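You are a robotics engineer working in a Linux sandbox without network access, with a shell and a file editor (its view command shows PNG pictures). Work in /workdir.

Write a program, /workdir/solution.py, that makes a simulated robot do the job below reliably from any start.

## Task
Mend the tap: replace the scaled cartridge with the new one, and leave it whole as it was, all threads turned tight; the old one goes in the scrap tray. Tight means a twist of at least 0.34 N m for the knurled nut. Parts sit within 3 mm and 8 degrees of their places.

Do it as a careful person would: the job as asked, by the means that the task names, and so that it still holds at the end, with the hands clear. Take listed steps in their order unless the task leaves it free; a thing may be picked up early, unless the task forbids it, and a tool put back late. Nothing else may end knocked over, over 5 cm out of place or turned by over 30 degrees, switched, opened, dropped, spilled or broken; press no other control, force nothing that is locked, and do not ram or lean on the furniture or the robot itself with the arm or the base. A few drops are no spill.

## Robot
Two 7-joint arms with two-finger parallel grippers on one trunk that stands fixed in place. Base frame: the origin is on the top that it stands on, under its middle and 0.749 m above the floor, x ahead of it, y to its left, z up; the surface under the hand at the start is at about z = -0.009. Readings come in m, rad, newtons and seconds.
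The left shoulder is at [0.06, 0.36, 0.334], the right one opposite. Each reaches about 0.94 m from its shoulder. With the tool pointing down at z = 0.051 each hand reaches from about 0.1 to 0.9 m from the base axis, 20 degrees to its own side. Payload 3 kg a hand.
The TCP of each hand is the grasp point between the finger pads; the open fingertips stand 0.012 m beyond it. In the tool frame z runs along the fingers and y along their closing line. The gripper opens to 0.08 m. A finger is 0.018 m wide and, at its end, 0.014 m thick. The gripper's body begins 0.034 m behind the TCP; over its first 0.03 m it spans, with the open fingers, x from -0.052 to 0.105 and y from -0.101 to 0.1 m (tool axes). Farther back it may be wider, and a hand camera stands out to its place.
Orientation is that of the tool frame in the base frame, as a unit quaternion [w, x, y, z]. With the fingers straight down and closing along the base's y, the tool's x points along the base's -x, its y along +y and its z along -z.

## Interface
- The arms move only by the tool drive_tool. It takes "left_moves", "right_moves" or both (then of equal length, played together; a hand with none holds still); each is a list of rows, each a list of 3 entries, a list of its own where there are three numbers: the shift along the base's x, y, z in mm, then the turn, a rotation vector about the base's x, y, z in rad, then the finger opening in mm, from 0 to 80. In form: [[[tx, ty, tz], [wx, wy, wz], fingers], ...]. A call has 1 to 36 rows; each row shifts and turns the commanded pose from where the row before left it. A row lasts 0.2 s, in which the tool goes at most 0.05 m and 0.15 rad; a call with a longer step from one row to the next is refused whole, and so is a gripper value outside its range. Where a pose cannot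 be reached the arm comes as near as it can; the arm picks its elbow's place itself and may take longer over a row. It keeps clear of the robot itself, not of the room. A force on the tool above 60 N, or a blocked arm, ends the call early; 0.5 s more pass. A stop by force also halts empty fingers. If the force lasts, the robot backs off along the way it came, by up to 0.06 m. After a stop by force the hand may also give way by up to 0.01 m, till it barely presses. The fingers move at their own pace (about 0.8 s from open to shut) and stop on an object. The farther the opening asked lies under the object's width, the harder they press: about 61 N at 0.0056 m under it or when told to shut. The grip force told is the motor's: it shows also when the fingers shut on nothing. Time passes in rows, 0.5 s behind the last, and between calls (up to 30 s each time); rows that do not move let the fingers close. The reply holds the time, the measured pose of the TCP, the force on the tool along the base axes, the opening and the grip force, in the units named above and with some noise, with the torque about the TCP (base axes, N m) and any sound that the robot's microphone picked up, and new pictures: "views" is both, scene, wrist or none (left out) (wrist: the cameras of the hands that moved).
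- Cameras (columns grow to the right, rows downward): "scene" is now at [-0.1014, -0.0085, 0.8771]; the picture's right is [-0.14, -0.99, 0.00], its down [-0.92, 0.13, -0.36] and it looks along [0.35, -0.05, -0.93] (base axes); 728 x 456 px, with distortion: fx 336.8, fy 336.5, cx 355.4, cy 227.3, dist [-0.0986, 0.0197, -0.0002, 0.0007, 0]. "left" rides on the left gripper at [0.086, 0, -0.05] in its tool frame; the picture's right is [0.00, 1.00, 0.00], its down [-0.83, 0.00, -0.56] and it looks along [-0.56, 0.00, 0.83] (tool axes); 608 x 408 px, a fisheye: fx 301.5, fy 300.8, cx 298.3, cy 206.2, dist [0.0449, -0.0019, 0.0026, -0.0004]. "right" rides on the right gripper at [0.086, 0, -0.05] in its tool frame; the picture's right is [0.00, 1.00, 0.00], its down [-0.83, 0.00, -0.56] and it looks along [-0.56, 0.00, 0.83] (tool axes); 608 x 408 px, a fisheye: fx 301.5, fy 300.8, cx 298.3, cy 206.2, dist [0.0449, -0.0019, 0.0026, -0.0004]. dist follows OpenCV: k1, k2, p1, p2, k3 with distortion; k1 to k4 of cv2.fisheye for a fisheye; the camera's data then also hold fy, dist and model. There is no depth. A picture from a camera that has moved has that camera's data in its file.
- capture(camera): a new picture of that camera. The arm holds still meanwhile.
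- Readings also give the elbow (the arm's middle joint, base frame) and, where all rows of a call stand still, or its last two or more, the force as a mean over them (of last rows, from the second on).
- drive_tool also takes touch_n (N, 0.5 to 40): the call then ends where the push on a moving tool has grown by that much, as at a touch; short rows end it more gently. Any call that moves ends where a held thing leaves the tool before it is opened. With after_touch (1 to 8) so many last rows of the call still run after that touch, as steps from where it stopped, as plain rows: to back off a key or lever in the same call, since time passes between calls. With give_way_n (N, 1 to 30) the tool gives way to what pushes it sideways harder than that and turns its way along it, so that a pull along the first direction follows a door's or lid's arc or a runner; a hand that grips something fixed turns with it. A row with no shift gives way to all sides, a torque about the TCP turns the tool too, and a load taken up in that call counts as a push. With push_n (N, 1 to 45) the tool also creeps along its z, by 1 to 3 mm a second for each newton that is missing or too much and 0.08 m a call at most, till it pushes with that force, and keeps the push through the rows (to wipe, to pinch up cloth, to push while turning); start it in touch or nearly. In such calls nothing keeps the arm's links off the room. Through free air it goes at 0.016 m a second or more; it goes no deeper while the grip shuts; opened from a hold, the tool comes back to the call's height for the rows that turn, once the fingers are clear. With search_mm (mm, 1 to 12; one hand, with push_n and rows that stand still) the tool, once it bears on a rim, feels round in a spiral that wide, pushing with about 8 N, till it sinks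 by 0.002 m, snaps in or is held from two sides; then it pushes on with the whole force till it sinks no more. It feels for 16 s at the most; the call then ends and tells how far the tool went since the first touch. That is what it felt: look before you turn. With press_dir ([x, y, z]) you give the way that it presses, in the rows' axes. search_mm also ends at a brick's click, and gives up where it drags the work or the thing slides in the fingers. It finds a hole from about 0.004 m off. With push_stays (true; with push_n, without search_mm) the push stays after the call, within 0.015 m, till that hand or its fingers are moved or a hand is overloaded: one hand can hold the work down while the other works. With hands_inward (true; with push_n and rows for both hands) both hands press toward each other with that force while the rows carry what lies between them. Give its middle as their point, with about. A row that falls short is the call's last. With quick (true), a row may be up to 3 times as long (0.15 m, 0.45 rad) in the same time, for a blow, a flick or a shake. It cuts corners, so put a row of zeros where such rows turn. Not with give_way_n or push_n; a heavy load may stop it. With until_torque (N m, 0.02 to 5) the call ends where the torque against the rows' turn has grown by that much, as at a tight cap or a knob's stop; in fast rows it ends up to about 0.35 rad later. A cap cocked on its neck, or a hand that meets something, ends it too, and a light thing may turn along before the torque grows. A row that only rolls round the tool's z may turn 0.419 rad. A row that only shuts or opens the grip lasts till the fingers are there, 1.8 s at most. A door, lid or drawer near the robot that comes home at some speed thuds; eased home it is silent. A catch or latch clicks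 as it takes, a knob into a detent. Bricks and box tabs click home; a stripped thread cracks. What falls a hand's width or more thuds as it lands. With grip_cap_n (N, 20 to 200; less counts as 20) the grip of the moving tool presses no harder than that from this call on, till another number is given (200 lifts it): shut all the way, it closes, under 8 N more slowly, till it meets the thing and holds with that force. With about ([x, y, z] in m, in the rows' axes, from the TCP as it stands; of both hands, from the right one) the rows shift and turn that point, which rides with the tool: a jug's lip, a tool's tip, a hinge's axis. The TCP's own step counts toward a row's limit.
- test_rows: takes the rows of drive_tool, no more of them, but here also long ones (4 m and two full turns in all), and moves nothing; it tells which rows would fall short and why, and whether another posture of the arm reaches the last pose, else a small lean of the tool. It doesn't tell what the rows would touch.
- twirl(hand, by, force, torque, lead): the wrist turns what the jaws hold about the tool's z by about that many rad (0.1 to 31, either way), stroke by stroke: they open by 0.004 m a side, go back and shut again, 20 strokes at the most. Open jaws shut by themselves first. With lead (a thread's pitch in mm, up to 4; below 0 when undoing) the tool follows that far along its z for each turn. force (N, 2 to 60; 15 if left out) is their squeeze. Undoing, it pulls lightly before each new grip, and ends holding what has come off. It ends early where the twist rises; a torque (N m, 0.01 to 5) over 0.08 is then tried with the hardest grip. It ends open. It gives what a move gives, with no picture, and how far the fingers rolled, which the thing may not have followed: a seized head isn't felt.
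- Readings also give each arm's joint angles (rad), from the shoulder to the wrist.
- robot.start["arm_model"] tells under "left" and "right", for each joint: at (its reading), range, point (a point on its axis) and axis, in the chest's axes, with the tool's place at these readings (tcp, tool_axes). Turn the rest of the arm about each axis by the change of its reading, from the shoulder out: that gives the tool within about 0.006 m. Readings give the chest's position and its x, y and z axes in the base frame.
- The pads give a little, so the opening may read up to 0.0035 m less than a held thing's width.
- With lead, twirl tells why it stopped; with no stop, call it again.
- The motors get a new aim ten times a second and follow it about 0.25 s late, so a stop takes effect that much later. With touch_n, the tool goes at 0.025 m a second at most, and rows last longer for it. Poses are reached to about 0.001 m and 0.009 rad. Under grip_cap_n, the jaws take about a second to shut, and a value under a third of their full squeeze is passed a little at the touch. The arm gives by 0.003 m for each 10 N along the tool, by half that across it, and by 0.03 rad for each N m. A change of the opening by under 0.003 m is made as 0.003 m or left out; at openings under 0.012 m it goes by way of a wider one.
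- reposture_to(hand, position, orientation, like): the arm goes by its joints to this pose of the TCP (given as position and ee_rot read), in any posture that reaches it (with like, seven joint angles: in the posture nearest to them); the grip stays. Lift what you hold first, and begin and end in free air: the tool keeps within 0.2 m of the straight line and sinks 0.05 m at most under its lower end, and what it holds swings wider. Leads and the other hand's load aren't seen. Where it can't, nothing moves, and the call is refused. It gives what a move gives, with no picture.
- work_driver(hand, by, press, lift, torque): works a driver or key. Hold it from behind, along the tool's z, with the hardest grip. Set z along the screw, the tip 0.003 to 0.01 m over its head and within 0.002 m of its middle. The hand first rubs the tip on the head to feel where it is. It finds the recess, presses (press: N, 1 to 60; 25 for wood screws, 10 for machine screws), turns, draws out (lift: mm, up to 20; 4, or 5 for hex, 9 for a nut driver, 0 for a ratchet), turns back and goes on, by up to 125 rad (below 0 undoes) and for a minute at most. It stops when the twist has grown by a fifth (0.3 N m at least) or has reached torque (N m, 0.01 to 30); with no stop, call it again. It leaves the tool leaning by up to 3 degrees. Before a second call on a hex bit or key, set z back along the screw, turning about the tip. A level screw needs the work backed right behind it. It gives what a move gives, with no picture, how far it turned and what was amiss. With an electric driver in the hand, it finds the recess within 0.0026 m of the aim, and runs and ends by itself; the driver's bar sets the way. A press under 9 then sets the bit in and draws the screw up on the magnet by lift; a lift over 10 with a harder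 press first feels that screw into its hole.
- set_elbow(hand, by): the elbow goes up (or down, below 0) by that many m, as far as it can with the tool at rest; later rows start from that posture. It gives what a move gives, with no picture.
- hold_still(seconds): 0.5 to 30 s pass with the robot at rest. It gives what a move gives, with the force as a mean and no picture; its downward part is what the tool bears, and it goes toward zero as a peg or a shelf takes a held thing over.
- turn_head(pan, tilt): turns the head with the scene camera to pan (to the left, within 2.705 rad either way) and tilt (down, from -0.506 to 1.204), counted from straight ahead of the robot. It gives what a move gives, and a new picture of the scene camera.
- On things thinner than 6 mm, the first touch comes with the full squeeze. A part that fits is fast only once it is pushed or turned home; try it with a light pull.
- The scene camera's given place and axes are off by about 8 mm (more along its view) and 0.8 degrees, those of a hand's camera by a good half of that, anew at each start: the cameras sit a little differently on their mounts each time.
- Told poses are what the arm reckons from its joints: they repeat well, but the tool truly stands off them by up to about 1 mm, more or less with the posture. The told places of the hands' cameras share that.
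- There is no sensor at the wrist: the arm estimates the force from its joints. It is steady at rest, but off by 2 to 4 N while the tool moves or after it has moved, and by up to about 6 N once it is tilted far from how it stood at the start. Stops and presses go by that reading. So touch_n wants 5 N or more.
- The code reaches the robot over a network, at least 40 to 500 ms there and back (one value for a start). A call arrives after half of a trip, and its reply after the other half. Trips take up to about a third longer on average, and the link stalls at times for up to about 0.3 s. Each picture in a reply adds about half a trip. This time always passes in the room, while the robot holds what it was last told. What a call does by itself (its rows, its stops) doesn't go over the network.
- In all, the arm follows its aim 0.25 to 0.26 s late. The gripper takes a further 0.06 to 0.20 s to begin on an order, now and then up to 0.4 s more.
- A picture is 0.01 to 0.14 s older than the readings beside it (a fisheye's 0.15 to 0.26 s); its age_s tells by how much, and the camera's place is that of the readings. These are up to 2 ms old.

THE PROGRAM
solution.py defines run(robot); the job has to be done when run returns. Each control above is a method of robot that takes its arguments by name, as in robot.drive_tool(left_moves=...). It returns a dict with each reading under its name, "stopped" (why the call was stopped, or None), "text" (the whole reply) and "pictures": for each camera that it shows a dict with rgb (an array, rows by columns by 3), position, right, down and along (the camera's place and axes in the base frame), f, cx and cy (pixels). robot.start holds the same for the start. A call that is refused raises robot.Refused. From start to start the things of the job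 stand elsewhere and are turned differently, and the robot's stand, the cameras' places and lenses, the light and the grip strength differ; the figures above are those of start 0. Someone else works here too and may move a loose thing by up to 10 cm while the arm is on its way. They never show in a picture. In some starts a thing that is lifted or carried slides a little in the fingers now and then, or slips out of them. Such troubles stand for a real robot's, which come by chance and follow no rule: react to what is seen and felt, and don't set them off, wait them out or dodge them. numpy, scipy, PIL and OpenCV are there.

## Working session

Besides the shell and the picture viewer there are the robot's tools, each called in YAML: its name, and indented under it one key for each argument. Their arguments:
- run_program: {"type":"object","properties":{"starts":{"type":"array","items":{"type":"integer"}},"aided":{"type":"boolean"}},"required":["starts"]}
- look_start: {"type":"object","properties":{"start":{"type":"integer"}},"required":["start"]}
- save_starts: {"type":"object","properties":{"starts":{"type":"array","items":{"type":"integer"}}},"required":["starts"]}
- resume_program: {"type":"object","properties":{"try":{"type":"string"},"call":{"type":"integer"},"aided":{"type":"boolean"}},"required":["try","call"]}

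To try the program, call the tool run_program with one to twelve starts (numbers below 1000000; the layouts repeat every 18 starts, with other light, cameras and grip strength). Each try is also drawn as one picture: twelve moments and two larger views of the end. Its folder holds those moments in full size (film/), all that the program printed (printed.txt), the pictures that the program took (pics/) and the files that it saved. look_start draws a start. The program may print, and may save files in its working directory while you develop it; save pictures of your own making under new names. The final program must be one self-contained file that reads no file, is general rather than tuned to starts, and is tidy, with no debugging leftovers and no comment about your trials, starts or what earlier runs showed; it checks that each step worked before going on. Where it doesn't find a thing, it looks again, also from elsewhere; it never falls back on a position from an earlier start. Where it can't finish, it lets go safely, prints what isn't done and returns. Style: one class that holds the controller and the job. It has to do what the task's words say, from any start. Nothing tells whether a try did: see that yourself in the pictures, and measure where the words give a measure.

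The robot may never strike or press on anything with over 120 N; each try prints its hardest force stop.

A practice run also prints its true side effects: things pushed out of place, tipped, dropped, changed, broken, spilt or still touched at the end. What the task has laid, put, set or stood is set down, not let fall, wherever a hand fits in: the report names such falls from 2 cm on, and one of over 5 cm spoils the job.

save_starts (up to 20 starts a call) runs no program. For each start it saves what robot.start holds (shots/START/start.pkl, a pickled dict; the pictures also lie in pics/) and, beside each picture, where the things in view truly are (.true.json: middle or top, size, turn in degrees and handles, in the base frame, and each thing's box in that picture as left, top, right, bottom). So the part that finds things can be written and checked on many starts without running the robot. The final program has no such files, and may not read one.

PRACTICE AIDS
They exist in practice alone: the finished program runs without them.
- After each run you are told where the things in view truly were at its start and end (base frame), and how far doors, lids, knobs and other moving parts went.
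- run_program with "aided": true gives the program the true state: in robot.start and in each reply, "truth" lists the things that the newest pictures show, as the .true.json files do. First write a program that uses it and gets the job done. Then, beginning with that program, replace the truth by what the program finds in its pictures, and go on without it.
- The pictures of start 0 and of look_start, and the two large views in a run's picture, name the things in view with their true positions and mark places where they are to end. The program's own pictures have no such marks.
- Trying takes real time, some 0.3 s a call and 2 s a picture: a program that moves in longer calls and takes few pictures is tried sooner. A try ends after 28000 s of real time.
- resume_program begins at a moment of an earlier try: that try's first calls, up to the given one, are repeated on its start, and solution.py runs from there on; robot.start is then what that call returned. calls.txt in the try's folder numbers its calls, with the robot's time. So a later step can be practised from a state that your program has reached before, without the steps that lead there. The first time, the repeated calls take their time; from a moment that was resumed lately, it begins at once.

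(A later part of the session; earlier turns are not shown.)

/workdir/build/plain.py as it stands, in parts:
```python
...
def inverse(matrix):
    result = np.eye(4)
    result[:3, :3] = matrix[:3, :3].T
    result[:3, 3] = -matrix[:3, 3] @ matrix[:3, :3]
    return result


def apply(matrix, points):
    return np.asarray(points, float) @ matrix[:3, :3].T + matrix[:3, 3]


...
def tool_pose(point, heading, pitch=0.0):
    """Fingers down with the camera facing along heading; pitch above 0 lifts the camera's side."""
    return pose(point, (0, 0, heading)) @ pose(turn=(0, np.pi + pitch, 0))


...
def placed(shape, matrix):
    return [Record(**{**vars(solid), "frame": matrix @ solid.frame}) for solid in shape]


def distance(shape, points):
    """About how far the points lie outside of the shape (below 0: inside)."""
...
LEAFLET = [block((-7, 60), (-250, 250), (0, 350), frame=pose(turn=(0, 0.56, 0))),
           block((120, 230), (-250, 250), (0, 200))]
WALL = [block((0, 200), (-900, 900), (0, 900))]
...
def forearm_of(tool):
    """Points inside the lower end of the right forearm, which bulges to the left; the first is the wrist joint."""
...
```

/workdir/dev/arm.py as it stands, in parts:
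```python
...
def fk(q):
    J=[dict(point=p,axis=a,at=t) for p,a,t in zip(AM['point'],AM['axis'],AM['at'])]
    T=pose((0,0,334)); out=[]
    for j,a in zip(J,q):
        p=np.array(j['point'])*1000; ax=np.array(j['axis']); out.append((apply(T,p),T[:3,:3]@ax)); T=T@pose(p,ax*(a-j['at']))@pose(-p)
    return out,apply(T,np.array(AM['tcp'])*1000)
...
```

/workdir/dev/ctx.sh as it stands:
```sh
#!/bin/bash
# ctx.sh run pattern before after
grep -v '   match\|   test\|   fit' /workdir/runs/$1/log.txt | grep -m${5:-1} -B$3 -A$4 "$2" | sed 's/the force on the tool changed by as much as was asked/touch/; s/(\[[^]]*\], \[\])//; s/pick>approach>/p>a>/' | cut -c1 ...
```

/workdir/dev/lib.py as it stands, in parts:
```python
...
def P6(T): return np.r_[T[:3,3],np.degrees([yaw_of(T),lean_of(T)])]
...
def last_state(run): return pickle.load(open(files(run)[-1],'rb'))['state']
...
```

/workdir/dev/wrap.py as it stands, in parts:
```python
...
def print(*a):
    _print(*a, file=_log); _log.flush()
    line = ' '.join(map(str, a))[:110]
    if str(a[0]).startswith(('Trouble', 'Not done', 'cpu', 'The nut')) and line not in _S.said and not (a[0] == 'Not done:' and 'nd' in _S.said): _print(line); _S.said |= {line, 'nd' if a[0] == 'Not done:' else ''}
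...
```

View /workdir/runs/049_start87/film.png

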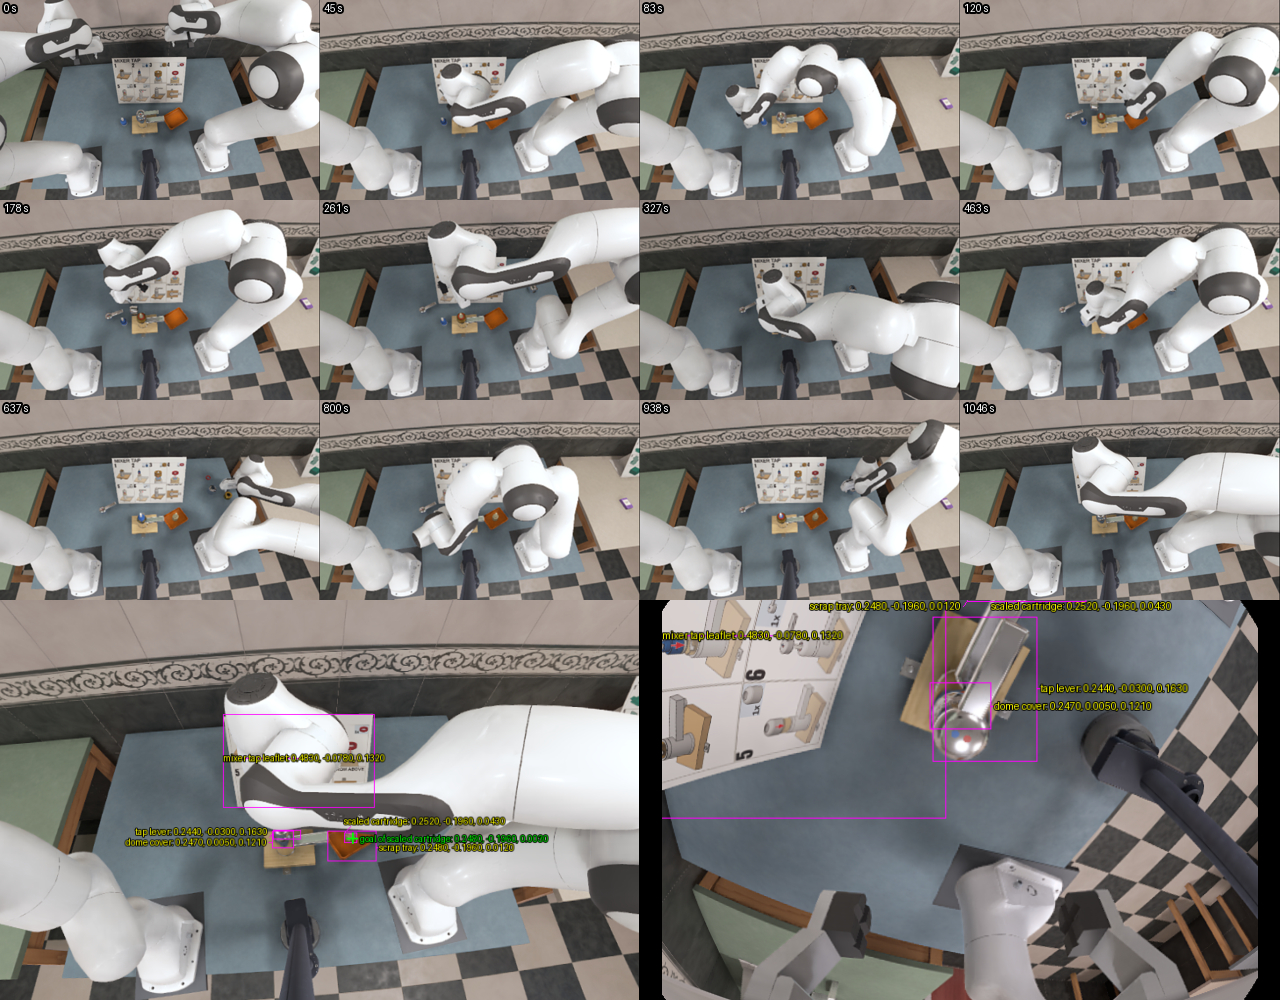

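```bash
cd /workdir; grep -E '\(\[|^Trouble:|^Done' runs/049_start87/log.txt | sed 's/F\[[^]]*\] Tz[^ ]* //; s/, \[.hardest[^]]*\]//' | cut -c1-170 | sed -n 1,75p
```

```text
  25.3 survey>measure_whole_tap>views_of_tap>travel [242.7, 19.3, 261.3] h11.6 l0.4 w79.9 ([0.485, -0.347, 0.639, 2.567, 0.26, 0.878, 0.723], [])
  40.5 survey>measure_whole_tap>views_of_tap>travel [249.4, 5.4, 227.4] h56.5 l0.0 w79.9 ([0.595, -0.281, 0.511, 2.641, 0.201, 0.759, -0.04], [])
  45.4 survey>measure_whole_tap>views_of_tap>travel [246.5, 5.6, 229.8] h125.5 l0.2 w79.9 ([0.766, -0.269, 0.342, 2.641, 0.131, 0.763, -1.189], [])
  50.3 survey>measure_whole_tap>views_of_tap>travel [246.8, 5.7, 229.9] h-171.9 l0.3 w79.9 ([0.906, -0.26, 0.199, 2.644, 0.068, 0.756, -2.236], [])
Done: find and measure the tap
  60.1 approach>go_above>travel [247.2, 5.6, 227.4] h84.4 l0.2 w68.0 ([0.67, -0.278, 0.442, 2.648, 0.169, 0.749, -0.501], [])
  76.8 set_down>carry_over>travel [332.2, 208.3, 76.8] h100.1 l0.3 w44.9 ([0.77, 0.651, 0.367, 1.894, -0.361, 0.656, -0.391], [])
  79.9 set_down>travel [332.2, 207.7, 68.5] h100.1 l0.2 w44.9 ([0.777, 0.67, 0.36, 1.883, -0.368, 0.658, -0.387], [])
Done: take the lever off
  98.5 approach>go_above>travel [247.0, 6.4, 198.0] h94.5 l0.1 w77.9 ([0.597, -0.206, 0.52, 2.667, 0.171, 0.661, -0.675], [])
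 114.3 set_down>carry_over>travel [308.0, -178.4, 215.4] h59.7 l0.5 w21.5 ([0.394, -0.604, 0.291, 2.96, 0.223, 0.775, -0.567], ['heard: thud', 'stopped in row 7 : the hel
 116.0 set_down>carry_over>travel>let_go>set_fingers [308.1, -178.5, 215.4] h59.7 l0.4 w78.2 ([0.393, -0.604, 0.291, 2.96, 0.223, 0.775, -0.567], [])
Trouble: the dome cover slipped out of the fingers
 120.3 approach>go_above>travel [308.0, -177.3, 99.4] h129.3 l0.2 w78.2 ([0.595, -0.12, 0.047, 3.011, 0.028, 0.248, -1.642], [])
 127.8 approach>search>lookouts>travel [296.2, -184.7, 253.4] h29.7 l20.2 w78.2 ([0.234, -0.501, 0.384, 2.709, 0.195, 1.269, -0.07], [])
 134.3 approach>lookouts>travel [385.4, 49.3, 252.8] h149.8 l20.0 w78.2 ([0.44, 0.035, 0.552, 2.264, -0.48, 0.894, -1.314], [])
 147.9 pull_free>travel [366.2, 35.7, 107.2] h-6.0 l0.3 w0.0 ([0.599, 0.279, 0.293, 2.393, -0.176, 0.489, 1.145], [])
Trouble: the hand could not get at the dome cover
 165.3 approach>lookouts>travel [345.1, 37.7, 252.7] h152.6 l20.0 w79.9 ([0.504, -0.073, 0.534, 2.381, -0.417, 0.857, -1.346], [])
 171.6 approach>lookouts>travel [326.0, 17.0, 252.3] h47.9 l19.8 w79.9 ([0.457, 0.042, 0.49, 2.192, 0.016, 1.255, 0.106], [])
 186.0 pull_free>travel [339.0, 41.2, 107.7] h-156.8 l0.3 w0.0 ([0.372, 0.288, 0.553, 2.428, -0.333, 0.489, -2.344], [])
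Trouble: the hand could not get at the dome cover
 203.0 approach>lookouts>travel [343.1, -17.3, 252.5] h43.7 l20.1 w79.9 ([0.265, -0.009, 0.6, 2.248, 0.042, 1.251, 0.079], [])
 211.6 approach>go_above>travel [370.6, 86.5, 93.9] h-43.6 l20.3 w79.9 ([1.395, 0.449, -0.363, 2.173, -0.311, 0.658, 2.075], [])
 234.3 set_down>carry_over>travel [411.5, -495.6, 94.4] h-0.3 l60.3 w54.5 ([1.854, -1.1, -2.011, 1.976, -0.789, 1.969, 0.452], [])
 237.2 set_down>travel [411.5, -495.7, 84.3] h0.3 l60.3 w54.5 ([1.864, -1.114, -2.026, 1.972, -0.806, 1.958, 0.449], [])
Trouble: the dome cover does not stand on the table
 258.9 straighten_arm>travel [247.8, 5.9, 381.4] h108.0 l0.5 w78.5 ([2.391, -0.97, -0.976, 2.335, -0.747, 1.52, -0.133], [])
 261.4 straighten_arm>align_arm [247.6, 6.2, 381.6] h108.2 l0.3 w78.5 ([1.51, -0.482, -0.361, 2.395, -0.175, 1.211, -0.641], [])
 269.8 approach>go_above>travel [416.1, -500.9, 93.9] h0.8 l31.2 w78.5 ([-2.04, -0.367, 1.826, 2.756, 2.159, 0.504, -2.206], [])
 287.8 set_down>carry_over>travel [412.3, -496.4, 91.8] h-0.0 l57.4 w53.1 ([-2.365, -0.986, 2.084, 2.07, 0.403, 1.59, -0.719], [])
 291.0 set_down>travel [414.9, -496.6, 85.7] h-0.3 l56.9 w53.1 ([-2.377, -0.997, 2.094, 2.059, 0.417, 1.583, -0.717], ['the right forearm leant on something, up to 48 N',
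Trouble: the arm was stopped on its way
 293.4 set_down>carry_over>travel [412.1, -496.7, 91.5] h-40.1 l57.7 w53.1 ([-2.611, -0.997, 2.07, 2.011, 0.731, 1.854, -0.408])
 296.2 set_down>travel [411.5, -496.1, 81.3] h-40.0 l57.0 w53.1 ([-2.611, -1.011, 2.08, 2.016, 0.747, 1.831, -0.412])
Done: take the dome cover off
 320.2 measure_open_tap>views_of_tap>travel [247.3, 6.9, 202.5] h16.4 l0.3 w78.2 ([-0.309, -1.073, 1.393, 2.56, 1.147, 1.255, 0.009])
 327.1 measure_open_tap>views_of_tap>travel [247.0, 6.7, 202.6] h-166.1 l0.2 w78.2 ([-0.075, -0.497, 1.225, 2.625, 0.665, 0.817, -2.77])
Done: measure the open tap
 333.1 straighten_arm>travel [247.1, 5.2, 378.9] h108.0 l0.3 w78.2 ([-0.176, -0.965, 0.969, 2.353, 0.744, 1.496, -1.435])
 335.5 straighten_arm>align_arm [247.0, 5.5, 378.6] h107.8 l0.2 w78.2 ([0.679, -0.492, 0.367, 2.412, 0.183, 1.194, -0.942])
 338.6 approach>go_above>travel [247.1, 5.4, 204.9] h94.8 l0.3 w58.7 ([0.62, -0.222, 0.497, 2.66, 0.164, 0.689, -0.675])
 359.1 set_down>carry_over>travel [524.4, -512.5, 70.2] h19.8 l0.3 w35.0 ([-0.162, 0.344, -0.136, 2.428, 0.115, 0.372, -0.744])
 361.8 set_down>travel [523.5, -511.5, 61.3] h19.9 l0.4 w35.0 ([-0.178, 0.367, -0.119, 2.424, 0.136, 0.354, -0.764])
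Done: take the stop ring off
 383.9 approach>go_above>travel [246.2, 7.1, 196.5] h84.7 l0.1 w72.9 ([0.604, -0.201, 0.517, 2.665, 0.159, 0.658, -0.492])
 514.0 set_down>carry_over>travel [348.6, -589.9, 207.7] h-19.8 l0.2 w47.9 ([-1.346, -0.431, 0.731, 2.773, 0.429, 0.745, -0.641])
 516.2 set_down>carry_over>travel [348.6, -590.3, 88.8] h-20.3 l0.2 w47.9 ([-1.534, 0.087, 0.803, 2.813, -0.222, 0.274, -0.166])
 519.0 set_down>travel [347.5, -592.0, 88.6] h-19.8 l0.2 w47.9 ([-1.536, 0.091, 0.799, 2.812, -0.227, 0.274, -0.175])
Done: take the knurled nut off
 540.9 straighten_arm>travel [246.5, 6.8, 378.8] h107.8 l0.3 w72.9 ([2.028, -0.658, -0.777, 2.381, -0.464, 1.299, -0.379])
 543.4 straighten_arm>align_arm [246.2, 6.6, 378.8] h107.8 l0.3 w72.9 ([1.117, -0.449, -0.012, 2.405, -0.009, 1.189, -0.771])
 546.4 approach>go_above>travel [247.3, 6.2, 215.3] h84.5 l11.5 w34.0 ([1.026, -0.131, 0.094, 2.517, -0.07, 0.946, -0.307])
 562.1 set_down>carry_over>travel [252.3, -196.5, 132.8] h60.2 l11.5 w10.2 ([1.271, -0.456, -0.688, 3.032, -0.543, 0.744, 0.063])
 565.9 set_down>travel [252.3, -196.3, 123.2] h59.6 l11.3 w10.2 ([1.314, -0.417, -0.744, 3.033, -0.579, 0.7, 0.099])
Done: put the old cartridge in the scrap tray
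 586.1 straighten_arm>travel [246.7, 6.4, 379.3] h108.4 l0.1 w34.3 ([1.782, -0.552, -0.59, 2.396, -0.312, 1.237, -0.522])
 588.2 straighten_arm>align_arm [246.4, 6.1, 379.6] h108.4 l0.3 w34.3 ([1.1, -0.45, -0.002, 2.407, 0.003, 1.19, -0.794])
 591.7 approach>go_above>travel [279.1, 121.0, 128.9] h97.5 l0.1 w34.3 ([1.077, 0.276, 0.065, 2.3, -0.037, 0.565, -0.534])
 595.3 approach>go_above>travel [276.8, 118.5, 128.1] h85.8 l11.7 w34.3 ([1.145, 0.335, 0.017, 2.162, -0.099, 0.838, -0.264])
 610.7 insert>carry_over>travel [246.9, 6.6, 195.5] h84.7 l11.6 w10.2 ([1.096, -0.089, 0.024, 2.531, -0.082, 0.892, -0.3])
Done: put the new cartridge in
 637.3 approach>go_above>travel [349.4, -590.8, 89.6] h-3.9 l0.3 w73.3 ([0.791, -0.96, -1.726, 2.688, -1.407, 0.965, 0.305])
 657.5 insert>carry_over>travel [246.4, 5.4, 214.7] h84.6 l0.3 w49.2 ([1.873, -0.314, -0.805, 2.651, -0.333, 0.738, -0.131])
 794.0 insert>make_tight>strain_nut_from_aside>travel [247.0, 5.6, 201.8] h124.8 l57.1 w60.1 ([1.082, 0.234, 0.323, 2.225, -0.682, 1.569, -0.421])
Done: screw the knurled nut tight
 831.2 approach>go_above>travel [524.3, -511.9, 158.4] h20.3 l0.4 w59.7 ([0.227, 0.136, -0.532, 2.431, 0.12, 0.604, -0.756])
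 833.0 approach>go_above>travel [524.2, -512.3, 74.3] h20.1 l0.5 w59.7 ([0.162, 0.37, -0.428, 2.41, 0.372, 0.426, -0.937])
 848.0 insert>carry_over>travel [523.3, -512.4, 259.5] h19.7 l0.1 w29.0 ([0.237, -0.099, -0.552, 2.368, -0.07, 0.859, -0.611], ['heard: thud', 'hardest press of base, tru
 849.4 insert>carry_over>travel>let_go>set_fingers [523.2, -512.5, 259.8] h19.7 l0.2 w58.7 ([0.237, -0.098, -0.552, 2.367, -0.07, 0.862, -0.611])
Trouble: the stop ring slipped out of the fingers
 852.7 approach>go_above>travel [523.7, -512.7, 74.7] h49.9 l0.2 w58.7 ([0.117, 0.36, -0.387, 2.419, 0.344, 0.407, -1.436])
 855.5 approach>go_above>travel [519.0, -505.4, 75.2] h49.9 l0.2 w58.7 ([0.133, 0.344, -0.389, 2.443, 0.339, 0.398, -1.421])
 870.5 insert>carry_over>travel [519.7, -505.7, 269.0] h50.1 l0.5 w19.1 ([0.234, -0.134, -0.532, 2.377, -0.096, 0.88, -1.108], ['heard: thud', 'hardest press of base, tru
 872.1 insert>carry_over>travel>let_go>set_fingers [519.4, -505.8, 268.6] h50.1 l0.4 w58.7 ([0.234, -0.134, -0.532, 2.379, -0.096, 0.88, -1.108])
```

```bash
cd /workdir; cat > dev/t24.py <<'E'
exec(open('dev/arm.py').read().split("if __name__")[0])
st=last_state('049_start87'); print('wall',P6(st['wall']),'leaf',P6(st['leaflet']))
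for q,T in (([-2.377, -0.997, 2.094, 2.059, 0.417, 1.583, -0.717],tool_pose((414.9, -496.6, 85.7),0,1.0)),([1.864, -1.114, -2.026, 1.972, -0.806, 1.958, 0.449],tool_pose((411.5, -495.7, 84.3),0,1.05))):
    o,t=fk(q); print('tcp',t)
    for i in (3,5,6): print(i,o[i][0],o[i][1],'wall',distance(placed(WALL,st['wall']),o[i][0]),'leaf',distance(placed(LEAFLET,st['leaflet']),o[i][0]),apply(inverse(st['leaflet']),o[i][0]))
    F=forearm_of(T); print(F, distance(placed(LEAFLET,st['leaflet']),F))
print(AM['range'])
E
python3 dev/t24.py
```

```text
wall [773.52 -67.67   0.    -5.     0.  ] leaf [392. -60.   1.  -8.   0.]
tcp [ 415.04 -497.11   85.64]
3 [ 317.17 -212.33  470.87] [-0.01  0.69 -0.73] wall 442.005386948075 leaf 288.1013893195518 [ -52.9  -161.26  469.86]
5 [ 552.7  -439.98  254.08] [ 0.36  0.75 -0.55] wall 187.5312220307867 leaf 103.9149967041277 [ 212.02 -353.91  253.08]
6 [ 498.88 -497.51  140.15] [-0.84  0.   -0.55] wall 236.1323238983241 leaf 168.37472669148298 [ 166.73 -418.37  139.14]
[[ 541.92 -485.5   271.  ]
 [ 547.03 -411.1   263.04]
 [ 512.64 -477.94  322.82]
 [ 517.75 -403.54  314.86]
 [ 483.36 -470.38  374.65]
 [ 488.47 -395.98  366.68]] [150.49  76.1  148.67  74.35 164.55 102.47]
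tcp [ 411.48 -495.49   84.12]
3 [ 217.55 -625.42  440.82] [0.31 0.51 0.81] wall 505.24653997189046 leaf 453.33924164321286 [ -94.06 -584.19  439.81]
5 [ 551.64 -533.31  255.9 ] [-0.22  0.9   0.38] wall 180.45021642988684 leaf 196.49082549811305 [ 223.96 -446.49  254.9 ]
6 [ 498.2  -495.28  133.9 ] [-0.87 -0.   -0.5 ] wall 236.99919289689353 leaf 166.261866333554 [ 165.75 -416.26  132.9 ]
[[ 547.61 -484.78  263.04]
 [ 552.24 -410.36  254.97]
 [ 518.48 -477.34  314.97]
 [ 523.11 -402.92  306.9 ]
 [ 489.35 -469.9   366.89]
 [ 493.98 -395.48  358.82]] [148.99  74.65 146.36  71.6  158.99  94.78]
[[-2.86234, 2.86234], [-1.72788, 1.72788], [-2.86234, 2.86234], [0.10472, 3.03687], [-2.86234, 2.86234], [-0.57596, 3.12414], [-3.64774, 2.07694]]
```

```bash
cd /workdir; cat dev/after.py dev/callat.sh; for s in 1 7 11 5 3 9; do echo "== $s"; dev/ctx.sh 038_start$s "DROP ('lever'" 0 14 2| grep -E 'DROP|let_go|SEE' | cut -c1-150 | head -8; done
```

```text
# first views after each slip, with truth
exec(open('dev/lib.py').read())
import re
ims=[]
for run in sorted(glob.glob('runs/'+sys.argv[1]),key=lambda r:int(r.split('start')[1])):
    L=open(run+'/log.txt').read()
    for m in re.finditer(r'the ([a-z ]+) slipped out',L):
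        ns=sorted(set(map(int,re.findall(r' v(\d+) ',L[m.end():]))))[:6]
        for n in ns:
            v=load(run+'/v%03d.pkl'%n); t=v.truth.get(NAMES.get(m[1],m[1]))
            if t:
                c=np.array(t['centre'])*1000; p=pixels_of(v,c[None])[0]; k=-1.6*np.linalg.norm(c-v.camera[:3,3])/200
                A=np.array([[k,0,160-k*p[0]],[0,k,160-k*p[1]]]); im=cv2.warpAffine(np.asarray(v.lens['rgb']),A,(320,320),flags=cv2.INTER_CUBIC)
                cv2.putText(im,f"{run[9:]} v{n} {m[1][:7]} t{t['tilt']} z{c[2]:.0f}",(2,12),0,0.45,(255,255,0),1,cv2.LINE_AA); ims.append(im); break
sheet(ims,'/tmp/after.png',5)
#!/bin/bash
# callat.sh run clock
grep " $2 s " /workdir/runs/$1/calls.txt
== 1
DROP ('lever', 0) 15 of 17
  80.4 set_down>carry_over>travel>let_go>set_fingers [364.9, -78.9, 70.9] h100.0 l0.6 F[-0.7, -0.5, -0.8] Tz-0.03 w66.0 
   SEE ground v[8] lever 0.15 [366.2, -65.3, 8.9] l0 ('TRUE', [0.361, 0.004, 0.004], 176)
   SEE ground v[8] lever 0.52 [362.1, -31.3, 4.6] l176 ('TRUE', [0.361, 0.004, 0.004], 176)
   SEE ground v[8, 9] lever 0.59 [361.8, -29.9, 3.6] l176 ('TRUE', [0.361, 0.004, 0.004], 176)
== 7
DROP ('lever', 1) 3 of 14
1466.8 insert>carry_over>travel>let_go>set_fingers [348.0, -110.9, 158.5] h79.4 l0.3 F[-1.6, -1.3, -0.9] Tz-0.10 w68.0 
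   SEE ground v[110] lever 0.11 [355.0, -112.3, 6.0] l0 ('TRUE', [0.412, -0.179, 0.004], 176)
   SEE ground v[110] lever 0.53 [422.0, -144.5, 1.7] l176 ('TRUE', [0.412, -0.179, 0.004], 176)
   SEE ground v[110, 111] lever 0.52 [421.9, -144.7, 1.8] l176 ('TRUE', [0.412, -0.179, 0.004], 176)
== 11
DROP ('lever', 1) 5 of 18
 783.4 insert>carry_over>travel>let_go>set_fingers [330.8, -16.8, 197.9] h19.6 l0.2 F[1.1, -0.7, -2.3] Tz0.12 w66.7 
   SEE ground v[67] lever 0.13 [311.9, -6.3, 13.7] l0 ('TRUE', [0.237, 0.0, 0.01], 176)
   SEE ground v[67] lever 0.47 [270.7, -6.1, 9.4] l176 ('TRUE', [0.237, 0.0, 0.01], 176)
   SEE ground v[67, 68] lever 0.55 [270.7, -6.0, 9.1] l176 ('TRUE', [0.237, 0.0, 0.01], 176)
== 5
DROP ('lever', 0) 7 of 22
  71.4 set_down>carry_over>travel>let_go>set_fingers [301.5, 174.4, 200.1] h159.0 l0.1 F[-1.1, -0.2, 0.5] Tz-0.10 w67.6 
   SEE ground v[8] lever 0.36 [315.4, 176.6, 15.5] l0 ('TRUE', [0.468, 0.315, 0.011], 176)
   SEE ground v[8, 9] lever 0.29 [303.9, 171.0, 15.4] l0 ('TRUE', [0.468, 0.315, 0.011], 176)
   SEE ground v[9] lever 0.53 [451.7, 283.7, 10.9] l176 ('TRUE', [0.468, 0.315, 0.011], 176)
== 3
DROP ('lever', 1) 4 of 15
1153.1 insert>carry_over>travel>let_go>set_fingers [331.5, 255.9, 197.0] h119.7 l0.2 F[0.6, -0.3, -0.2] Tz0.04 w67.1 
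   SEE ground v[92] lever 0.11 [330.1, 241.9, 14.1] l0 ('TRUE', [0.372, 0.149, 0.017], 90)
   SEE ground v[93] lever 0.41 [354.3, 75.5, 14.1] l0 ('TRUE', [0.372, 0.149, 0.017], 90)
   SEE ground v[93, 94] lever 0.37 [344.5, 79.9, 13.9] l0 ('TRUE', [0.372, 0.149, 0.017], 90)
== 9
```

```bash
cd /workdir && ls && cat mk && wc -l src/*.py
```

```text
build
dev
mk
pics
runs
shots
solution.py
src
src_v1
start0
#!/bin/bash
# mk [final | extra.py]
cd /workdir; cat src/*.py > build/plain.py
if [ "$1" = final ]; then cp build/plain.py solution.py; else cat build/plain.py dev/wrap.py $1 > solution.py; fi
python3 -c "import ast;ast.parse(open('solution.py').read())" && wc -l build/plain.py
  226 src/a_geom.py
  125 src/b_things.py
  341 src/c_see.py
   71 src/d_paths.py
  812 src/e_job.py
 1575 total
```

```bash
cd /workdir && cat src/a_geom.py src/b_things.py
```

```text
"""Mends a mixer tap: takes it apart, changes the cartridge and builds it up again.

Lengths are in mm and angles in rad. A pose is a 4 x 4 matrix. Shapes are given
at nominal size, with z up from the part's foot; the true size is measured.
"""
import itertools
from types import SimpleNamespace as Record

import cv2
import numpy as np
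from scipy.spatial import KDTree
from scipy.spatial.transform import Rotation

UP = np.array([0.0, 0.0, 1.0])


# ---------------------------------------------------------------- poses

def pose(shift=(0, 0, 0), turn=(0, 0, 0)):
    matrix = np.eye(4)
    matrix[:3, :3] = cv2.Rodrigues(np.array(turn, float))[0]
    matrix[:3, 3] = shift
    return matrix


def inverse(matrix):
    result = np.eye(4)
    result[:3, :3] = matrix[:3, :3].T
    result[:3, 3] = -matrix[:3, 3] @ matrix[:3, :3]
    return result


def apply(matrix, points):
    return np.asarray(points, float) @ matrix[:3, :3].T + matrix[:3, 3]


def shifted(matrix, shift):
    return pose(shift) @ matrix


def raised(matrix, height):
    return shifted(matrix, (0, 0, height))


def turned(matrix, turn, about=None):
    """The pose turned by a rotation vector in base axes, about a point or its own origin."""
    about = matrix[:3, 3] if about is None else np.asarray(about, float)
    return pose(about, turn) @ pose(-about) @ matrix


def turn_between(first, second):
    return Rotation.from_matrix(second[:3, :3] @ first[:3, :3].T).as_rotvec()


def unit(vectors):
    return vectors / np.maximum(np.linalg.norm(vectors, axis=-1, keepdims=True), 1e-9)


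def grid(*axes):
    return np.stack(np.meshgrid(*axes, indexing="ij"), -1)


def wrapped(angle, period=2 * np.pi):
    return (angle + period / 2) % period - period / 2


def yaw_of(matrix):
    return np.arctan2(matrix[1, 0], matrix[0, 0])


def lean_of(matrix):
    return np.arccos(np.clip(matrix[2, 2], -1, 1))


def apart(first, second):
    return np.linalg.norm(first[:3, 3] - second[:3, 3])


def aside(point, matrix):
    """How far a point lies from the vertical through a pose."""
    return np.hypot(*(point[:2] - matrix[:2, 3]))


def tool_pose(point, heading, pitch=0.0):
    """Fingers down with the camera facing along heading; pitch above 0 lifts the camera's side."""
    return pose(point, (0, 0, heading)) @ pose(turn=(0, np.pi + pitch, 0))


def heading_of(tool):
    return np.arctan2(-tool[0, 1], tool[1, 1])


# ---------------------------------------------------------------- shapes

def cone(z0, z1, r0, r1=None, bore=0.0, lines="side low high", at=(0, 0)):
    """A round solid; lines names those of its edges that show in a picture."""
    return Record(round=True, z0=z0, z1=z1, r0=r0, r1=r0 if r1 is None else r1, bore=bore,
                  lines=lines, frame=pose((*at, 0)))


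def block(x, y, z, lines="side low high", taper=0.0, frame=None):
    """A box over three ranges, whose top may be narrower by taper on each side."""
    low, high = np.array([x, y, z], float).T
    return Record(round=False, low=low, high=high, taper=taper, lines=lines,
                  frame=pose() if frame is None else frame)


def scaled(shape, scale):
    result = []
    for solid in shape:
        lengths = {name: value * scale for name, value in vars(solid).items() if name not in ("round", "lines", "frame")}
        frame = shifted(solid.frame, (scale - 1) * solid.frame[:3, 3])
        result.append(Record(round=solid.round, lines=solid.lines, frame=frame, **lengths))
    return result


def placed(shape, matrix):
    return [Record(**{**vars(solid), "frame": matrix @ solid.frame}) for solid in shape]


def distance(shape, points):
    """About how far the points lie outside of the shape (below 0: inside)."""
    nearest = np.full(points.shape[:-1], np.inf)
    for solid in shape:
        local = apply(inverse(solid.frame), points)
        if solid.round:
            radius, z = np.hypot(local[..., 0], local[..., 1]), local[..., 2]
            slope = (solid.r1 - solid.r0) / (solid.z1 - solid.z0)
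            wall = (radius - solid.r0 - slope * (z - solid.z0)) / np.hypot(1, slope)
            across = np.maximum(radius - max(solid.r0, solid.r1), solid.bore - radius if solid.bore else -np.inf)
            beyond = np.stack([across, np.maximum(solid.z0 - z, z - solid.z1)], -1)
        else:
            wall = -np.inf
            beyond = np.maximum(solid.low - local, local - solid.high)
            if solid.taper:
                share = (local[..., 2:] - solid.low[2]) / (solid.high[2] - solid.low[2])
                beyond[..., :2] += solid.taper * np.clip(share, 0, 1)
        gap = np.linalg.norm(np.maximum(beyond, 0), axis=-1) + np.minimum(beyond.max(-1), 0)
        nearest = np.minimum(nearest, np.maximum(gap, wall))
    return nearest


def segment(start, end, count):
    share = (np.arange(count)[:, None] + 0.75) / (count + 0.5)
    start, end = np.asarray(start, float), np.asarray(end, float)
    return start + share * (end - start), np.tile(unit(end - start), (count, 1))


def circle(radius, z, count):
    angle = (np.arange(count) + 0.5) * 2 * np.pi / count
    cos, sin = np.cos(angle), np.sin(angle)
    return np.c_[radius * cos, radius * sin, np.full(count, z)], np.c_[-sin, cos, np.zeros(count)]


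def corners(solid, count=24):
    """The lower and the upper rim of a solid, in its own frame."""
    if solid.round:
        return circle(solid.r0, solid.z0, count)[0], circle(solid.r1, solid.z1, count)[0]
    (x0, y0, z0), (x1, y1, z1), t = solid.low, solid.high, solid.taper
    return (np.array([[x0, y0, z0], [x1, y0, z0], [x1, y1, z0], [x0, y1, z0]]),
            np.array([[x0 + t, y0 + t, z1], [x1 - t, y0 + t, z1], [x1 - t, y1 - t, z1], [x0 + t, y1 - t, z1]]))


def skin(shape, spacing=9.0):
    """Points spread over the shape's surface."""
    points = []
    for solid in shape:
        if solid.round:
            levels = np.linspace((solid.r0, solid.z0), (solid.r1, solid.z1), 2 + int((solid.z1 - solid.z0) / spacing))
            local = np.concatenate([circle(r, z, 4 + int(6 * r / spacing))[0] for r, z in levels])
        else:
            local = grid(*(np.linspace(a, b, 2 + int((b - a) / spacing)) for a, b in zip(solid.low, solid.high)))
            local = local[((local == solid.low) | (local == solid.high)).any(-1)]
        points.append(apply(solid.frame, local))
    return np.concatenate(points)


def grounded(shape, matrix):
    """The pose raised or lowered till the shape rests on the plane z = 0."""
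    return raised(matrix, -apply(matrix, skin(shape, 4))[:, 2].min())


def samples_on(length):
    return int(np.clip(length / 2.5, 2, 40))


def outline(shape, eye):
    """Points on the shape's edges and on its contour as seen from eye, with their tangents."""
    points, tangents = [], []
    for solid in shape:
        lines = []
        if solid.round:
            rims = (("low", solid.r0, solid.z0), ("high", solid.r1, solid.z1),
                    ("under", solid.bore, solid.z0), ("mouth", solid.bore, solid.z1))
            lines += [circle(r, z, 8 + samples_on(6 * r)) for name, r, z in rims if name in solid.lines]
            if "side" in solid.lines:
                x, y, z = apply(inverse(solid.frame), eye)
                slope = (solid.r1 - solid.r0) / (solid.z1 - solid.z0)
                reach = (solid.r0 + slope * (z - solid.z0)) / max(np.hypot(x, y), 1e-6)
                for side in (-1, 1) if abs(reach) < 1 else ():
                    angle = np.arctan2(y, x) + side * np.arccos(reach)
                    way = np.array([np.cos(angle), np.sin(angle)])
                    lines.append(segment([*(solid.r0 * way), solid.z0], [*(solid.r1 * way), solid.z1],
                                         samples_on(solid.z1 - solid.z0)))
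        else:
            low, high = corners(solid)
            pairs = {"side": zip(low, high), "low": zip(low, np.roll(low, 1, 0)),
                     "high": zip(high, np.roll(high, 1, 0))}
            for name in solid.lines.split():
                lines += [segment(a, b, samples_on(np.linalg.norm(b - a))) for a, b in pairs[name]]
        points += [apply(solid.frame, line[0]) for line in lines]
        tangents += [line[1] @ solid.frame[:3, :3].T for line in lines]
    return np.concatenate(points), np.concatenate(tangents)


def hidden(shape, points, eye):
    """Which of the points the shape hides from eye."""
    if not len(points):
        return np.zeros(0, bool)
    steps = np.cumsum(np.geomspace(0.9, 14, 48))[:, None]
    rays = points[:, None] + unit(eye - points)[:, None] * steps
    middle = rays.mean(0)
    span = np.linalg.norm(rays - middle, axis=-1).max()
    return distance([solid for solid in shape if distance([solid], middle).min() < span], rays).min(1) < -0.25


# ---------------------------------------------------------------- the things

BOARD = [block((-62.4, 82.1), (-53, 53), (0.5, 18.9)), block((-3, 23), (-75, 75), (0, 4), "")]
BODY = [cone(18.9, 93.2, 25.6, lines="side"), cone(93.2, 105.3, 20.15, bore=17.2, lines=""),
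        block((20, 132.1), (-15.6, 15.6), (36, 56.6), "high", frame=pose(turn=(0, -0.185, 0)))]
CARTRIDGE = [cone(8.7, 35.7, 16.55, lines="side high"), cone(35.7, 48.4, 11.5, lines="side high"), cone(0.3, 8.7, 16.55),
             block((-4.92, 4.92), (-4.92, 4.92), (48.9, 74.1), "side low"),
             block((-4.92, 4.92), (-4.92, 4.92), (74.1, 77.4), "side high", taper=1.4),
             block((-3.35, 3.35), (-19.5, 19.5), (16.3, 23.8))]
NUT = [cone(0, 23.5, 23.27, bore=20.3, lines="side low under"), cone(23.5, 27.15, 23.27, bore=11.9, lines="high mouth")]
RING = [cone(1.4, 7.7, 16.8, bore=11.6, lines="side low high mouth under")]
DOME = [cone(0, 30.7, 25.8, bore=23.8, lines="side low under"), cone(30.7, 35.5, 25.8, 24.6, 22, "side"),
        cone(35.5, 39.8, 24.6, 22.4, 13.1, "side"), cone(39.8, 43, 22.4, 19.5, 13.1, "side"),
        cone(43, 45.6, 19.5, 15.3, 13.1, "side mouth")]
LEVER = [cone(0, 22.5, 21.07, lines="side high"), cone(22.5, 25.5, 21.07, 14.9, lines="side"),
         cone(25.5, 27.5, 14.9, 5, lines=""), cone(0, 1, 19.3, lines="low"), block((-5, 5), (-5, 5), (0, 1), "low"),
         block((18, 90.3), (-9.7, 9.7), (16.6, 20.8), "low high", frame=pose(turn=(0, -0.128, 0)))]
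WHOLE_TAP = BOARD + BODY + placed(DOME, pose(93.1 * UP)) + placed(LEVER, pose(140.6 * UP, (0, 0.03, 0)))
OPEN_TAP = (BOARD + BODY + placed(CARTRIDGE, pose(82.3 * UP)) + placed(NUT, pose(95.4 * UP))
            + placed(RING, pose(122.6 * UP)))
TRAY_RIM = [block((-62.5, 62.5), (-48, 48), (0, 27), "high")]
TRAY = [block((-66, 66), y, (0, 29)) for y in ((-51, -43), (43, 51))]
TRAY += [block(x, (-51, 51), (0, 29)) for x in ((-66, -57), (57, 66))]
TRAY_SPOTS = [(x, y, 4) for x in (0, 25, -25) for y in (0, 13, -13)]
LEAFLET = [block((-7, 60), (-250, 250), (0, 350), frame=pose(turn=(0, 0.56, 0))),
           block((120, 230), (-250, 250), (0, 200))]
WALL = [block((0, 200), (-900, 900), (0, 900))]
ROBOT = [cone(0, 90, 58), block((-40, 65), (-30, 30), (60, 140)), *placed([cone(0, 500, 40)], pose(turn=(0, -0.1, 0))),
         block((-100, 150), (250, 470), (0, 15)), cone(0, 400, 85, at=(60, 360)),
         block((-100, 150), (-470, -250), (0, 15)), cone(0, 400, 85, at=(60, -360))]

STEM_TOP = 159.7
THREAD_PITCH = 1.5
THREAD_LENGTH = 5.0
TIGHT = 0.34

SHOULDER = np.array([60.0, -360.0, 334.0])
CAMERA_MOUNT = pose((86.2, 0.25, -50.65), (0, -0.5977, 0)) @ pose(turn=(0, 0, np.pi / 2))
FINGERTIP = 12.0
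PALM = 34.5
HAND = [block((-31, 31), (-101, 101), (-100, -PALM)), block((31, 105), (-17, 17), (-90, -PALM)),
        block((-52, -31), (-25, 25), (-90, -PALM)), cone(-270, -100, 55)]
HAND_SKIN = skin(HAND, 14)
FOREARM = grid((0, 60, 120), (0, 75)).reshape(-1, 2)
PITCHES = (0, 0.2, -0.2, 0.35, -0.35, 0.55, -0.55, 0.75, -0.75)
TILTS = np.array([tool_pose((0, 0, 0), 0, step / 20) for step in range(-21, 22)])


def dip_of(pitch):
    """How much deeper the fingers' corners reach when the tool is pitched."""
    return FINGERTIP * (np.cos(pitch) - 1) + 9 * abs(np.sin(pitch))


def fingers(opening):
    half = opening / 2
    one = [block((-9, 9), (half, half + 14), (-6, FINGERTIP)), block((-10, 10), (half + 8, half + 21), (-15, -6)),
           block((-11, 11), (half + 12, half + 30), (-PALM, -15))]
    return one + placed(one, pose(turn=(0, 0, np.pi)))


def pad_edges(opening):
    """The edges of the dark finger pads that stand out in every picture of the hand's camera."""
    lines = (segment((9, 9, -4), (9, 9, 7), 8), segment((9, 2, 9.3), (9, 7, 9.3), 4),
             segment((-9, 2, -5.25), (-9, 6, -5.25), 4))
    points, tangents = (np.concatenate(column) for column in zip(*lines))
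    points[:, 1] += opening / 2
    return np.r_[points, points * [1, -1, 1]], np.r_[tangents, tangents * [1, -1, 1]]


def parts_at(scale):
    """The loose parts at their true size.

    seat is the height of a part's foot in the tap. holds are the height and the
    width at which it is gripped: the first when it stands, the others when it
    has tumbled. warmth is the range of its colour, rests are its poses on the
    ground. period is the turn after which it looks the same (0: any turn), spins
    are the hand's headings on it, seatings the turns in which it fits the tap,
    and twists the further turns to try there, one at each attempt.
    """
    def part(name, shape, seat, height, width, waists, warmth, leans=(), squeeze=200, push=8, period=0,
             spins=range(0, 360, 10), seatings=(0,), twists=(0,)):
        shape = scaled(shape, scale)
        middle = skin(shape)[:, 2].max() / 2 * UP
        rests = [pose()] + [grounded(shape, pose(turn=(0, lean, 0)) @ pose(-middle)) for lean in np.radians(leans)]
        return Record(name=name, shape=shape, skin=skin(shape, 6), seat=seat * scale, width=width * scale,
                      middle=middle, warmth=warmth, holds=[(height, width * scale), *np.multiply(waists, scale)],
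                      rests=rests, squeeze=squeeze, push=push, period=np.radians(period), spins=np.radians(spins),
                      seatings=np.radians(seatings), twists=itertools.cycle(np.radians(twists)))

    def under_palm(seat):
        return (STEM_TOP - seat) * scale - PALM + 1.2

    def cartridge(name, warmth):
        return part(name, CARTRIDGE, 82.3, 48.5 * scale + FINGERTIP + 2.5, 9.7, [(31, 33.1), (60, 9.7)], warmth,
                    leans=(90, 79, 103), push=10, period=180, spins=(0, 90, 180, 270), seatings=(0, 180),
                    twists=(0, 6, -6, 90))

    return (part("lever", LEVER, 140.6, 15.5 * scale, 42.1, [(11, 42.1)], (-0.4, 0.3), leans=[184], push=12,
                 period=360, spins=(180, 150, 210, 0, 30, 330), twists=(-1, 3, -5)),
            part("dome cover", DOME, 93.1, under_palm(93.1), 51.6, [(18, 51.6)], (-0.4, 0.25), leans=(90, 180),
                 squeeze=20, push=16),
            part("stop ring", RING, 122.6, FINGERTIP + 2, 32.8, [(4.5, 32.8)], (0.35, 2), squeeze=20),
            part("knurled nut", NUT, 95.4, under_palm(95.4 + THREAD_LENGTH), 46.5, [(13.5, 46.5)], (0.25, 2),
                 leans=(90, 180), seatings=range(0, 360, 20)),
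            cartridge("old cartridge", (0.12, 0.8)), cartridge("new cartridge", (-2, -0.05)))


def middle_of(part):
    return apply(part.pose, part.middle)


def is_upright(part):
    return lean_of(part.pose) < 0.15


def facing_of(part):
    """The direction in which a part leans, or else its turn about the vertical."""
    x, y, _ = part.pose[:3, 2]
    return np.arctan2(y, x) if np.hypot(x, y) > 0.15 else heading_of(part.pose)


def gap_for(width):
    return min(width + 24, 80)
```

```bash
cd /workdir && cat src/d_paths.py
```

```text
# ---------------------------------------------------------------- paths

def forearm_of(tool):
    """Points inside the lower end of the right forearm, which bulges to the left; the first is the wrist joint."""
    axis = tool[:3, 2]
    flange = tool[:3, 3] - 207 * axis
    upward = unit(SHOULDER + 800 * UP - flange)
    left = unit(np.cross(axis, upward))
    left *= np.sign(left @ np.cross(upward, UP))
    return flange + 88 * np.cross(left, axis) + FOREARM @ [upward, left]


def wrist_of(tool):
    return forearm_of(tool)[0]


def reach_to(points):
    return np.linalg.norm((points - SHOULDER)[..., :2], axis=-1)


def bearing_of(point):
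    return np.arctan2(point[1] - SHOULDER[1], point[0] - SHOULDER[0])


def easy_heading(point):
    """The heading at which the right wrist is in the middle of its range."""
    return bearing_of(point) + np.pi / 4


def roll_of(tool):
    return wrapped(heading_of(tool) - easy_heading(wrist_of(tool)))


def within_reach(tool, spare=10.0):
    span = np.linalg.norm(wrist_of(tool) - SHOULDER)
    return 175 + spare < span < 735 - spare and abs(roll_of(tool)) < 2.75 - spare / 200 and tool[2, 2] < -0.45


def line(start, end, step=35.0):
    """The poses of a straight move; the heading goes round the way that the wrist allows."""
    first, last = (easy_heading(wrist_of(tool)) + roll_of(tool) for tool in (start, end))
    level = turned(start, -first * UP)
    lean, shift = turn_between(level, turned(end, -last * UP)), end[:3, 3] - start[:3, 3]
    count = 1 + int(max(np.linalg.norm(shift) / step, (np.linalg.norm(lean) + abs(last - first)) / 0.145))
    return [shifted(turned(turned(level, share * lean), (first + share * (last - first)) * UP), share * shift)
            for share in np.linspace(0, 1, count + 1)]


def path_through(poses, step=35.0):
    return [each for start, end in zip(poses, poses[1:]) if not np.allclose(start, end) for each in line(start, end, step)]


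def stance(part, in_hand, lean=0.0):
    """The pose near the origin, nearest to that lean, in which the hand can hold the part on or just over the ground."""
    ups = TILTS[:, 2, :3]
    foot, hand = (apply(in_hand, part.skin) @ ups.T).min(0), (HAND_SKIN @ ups.T).min(0) - 5.5
    best = np.argmin(np.abs(np.arccos(np.clip(ups @ in_hand[:3, 2], -1, 1)) - lean) + np.pi * (foot - hand > 14))
    return raised(TILTS[best], -min(foot[best], hand[best])) @ in_hand


def rows_of(path, opening):
    return [[(end[:3, 3] - start[:3, 3]).tolist(), turn_between(start, end).tolist(), float(opening)]
            for start, end in zip(path, path[1:])]


def screw_rows(angle, rise, opening):
    """Rows that turn the tool about the vertical while it rises."""
    count = 1 + int(abs(angle) / 0.125)
    return [[[0, 0, float(rise / count)], [0, 0, float(angle / count)], float(opening)]] * count
```

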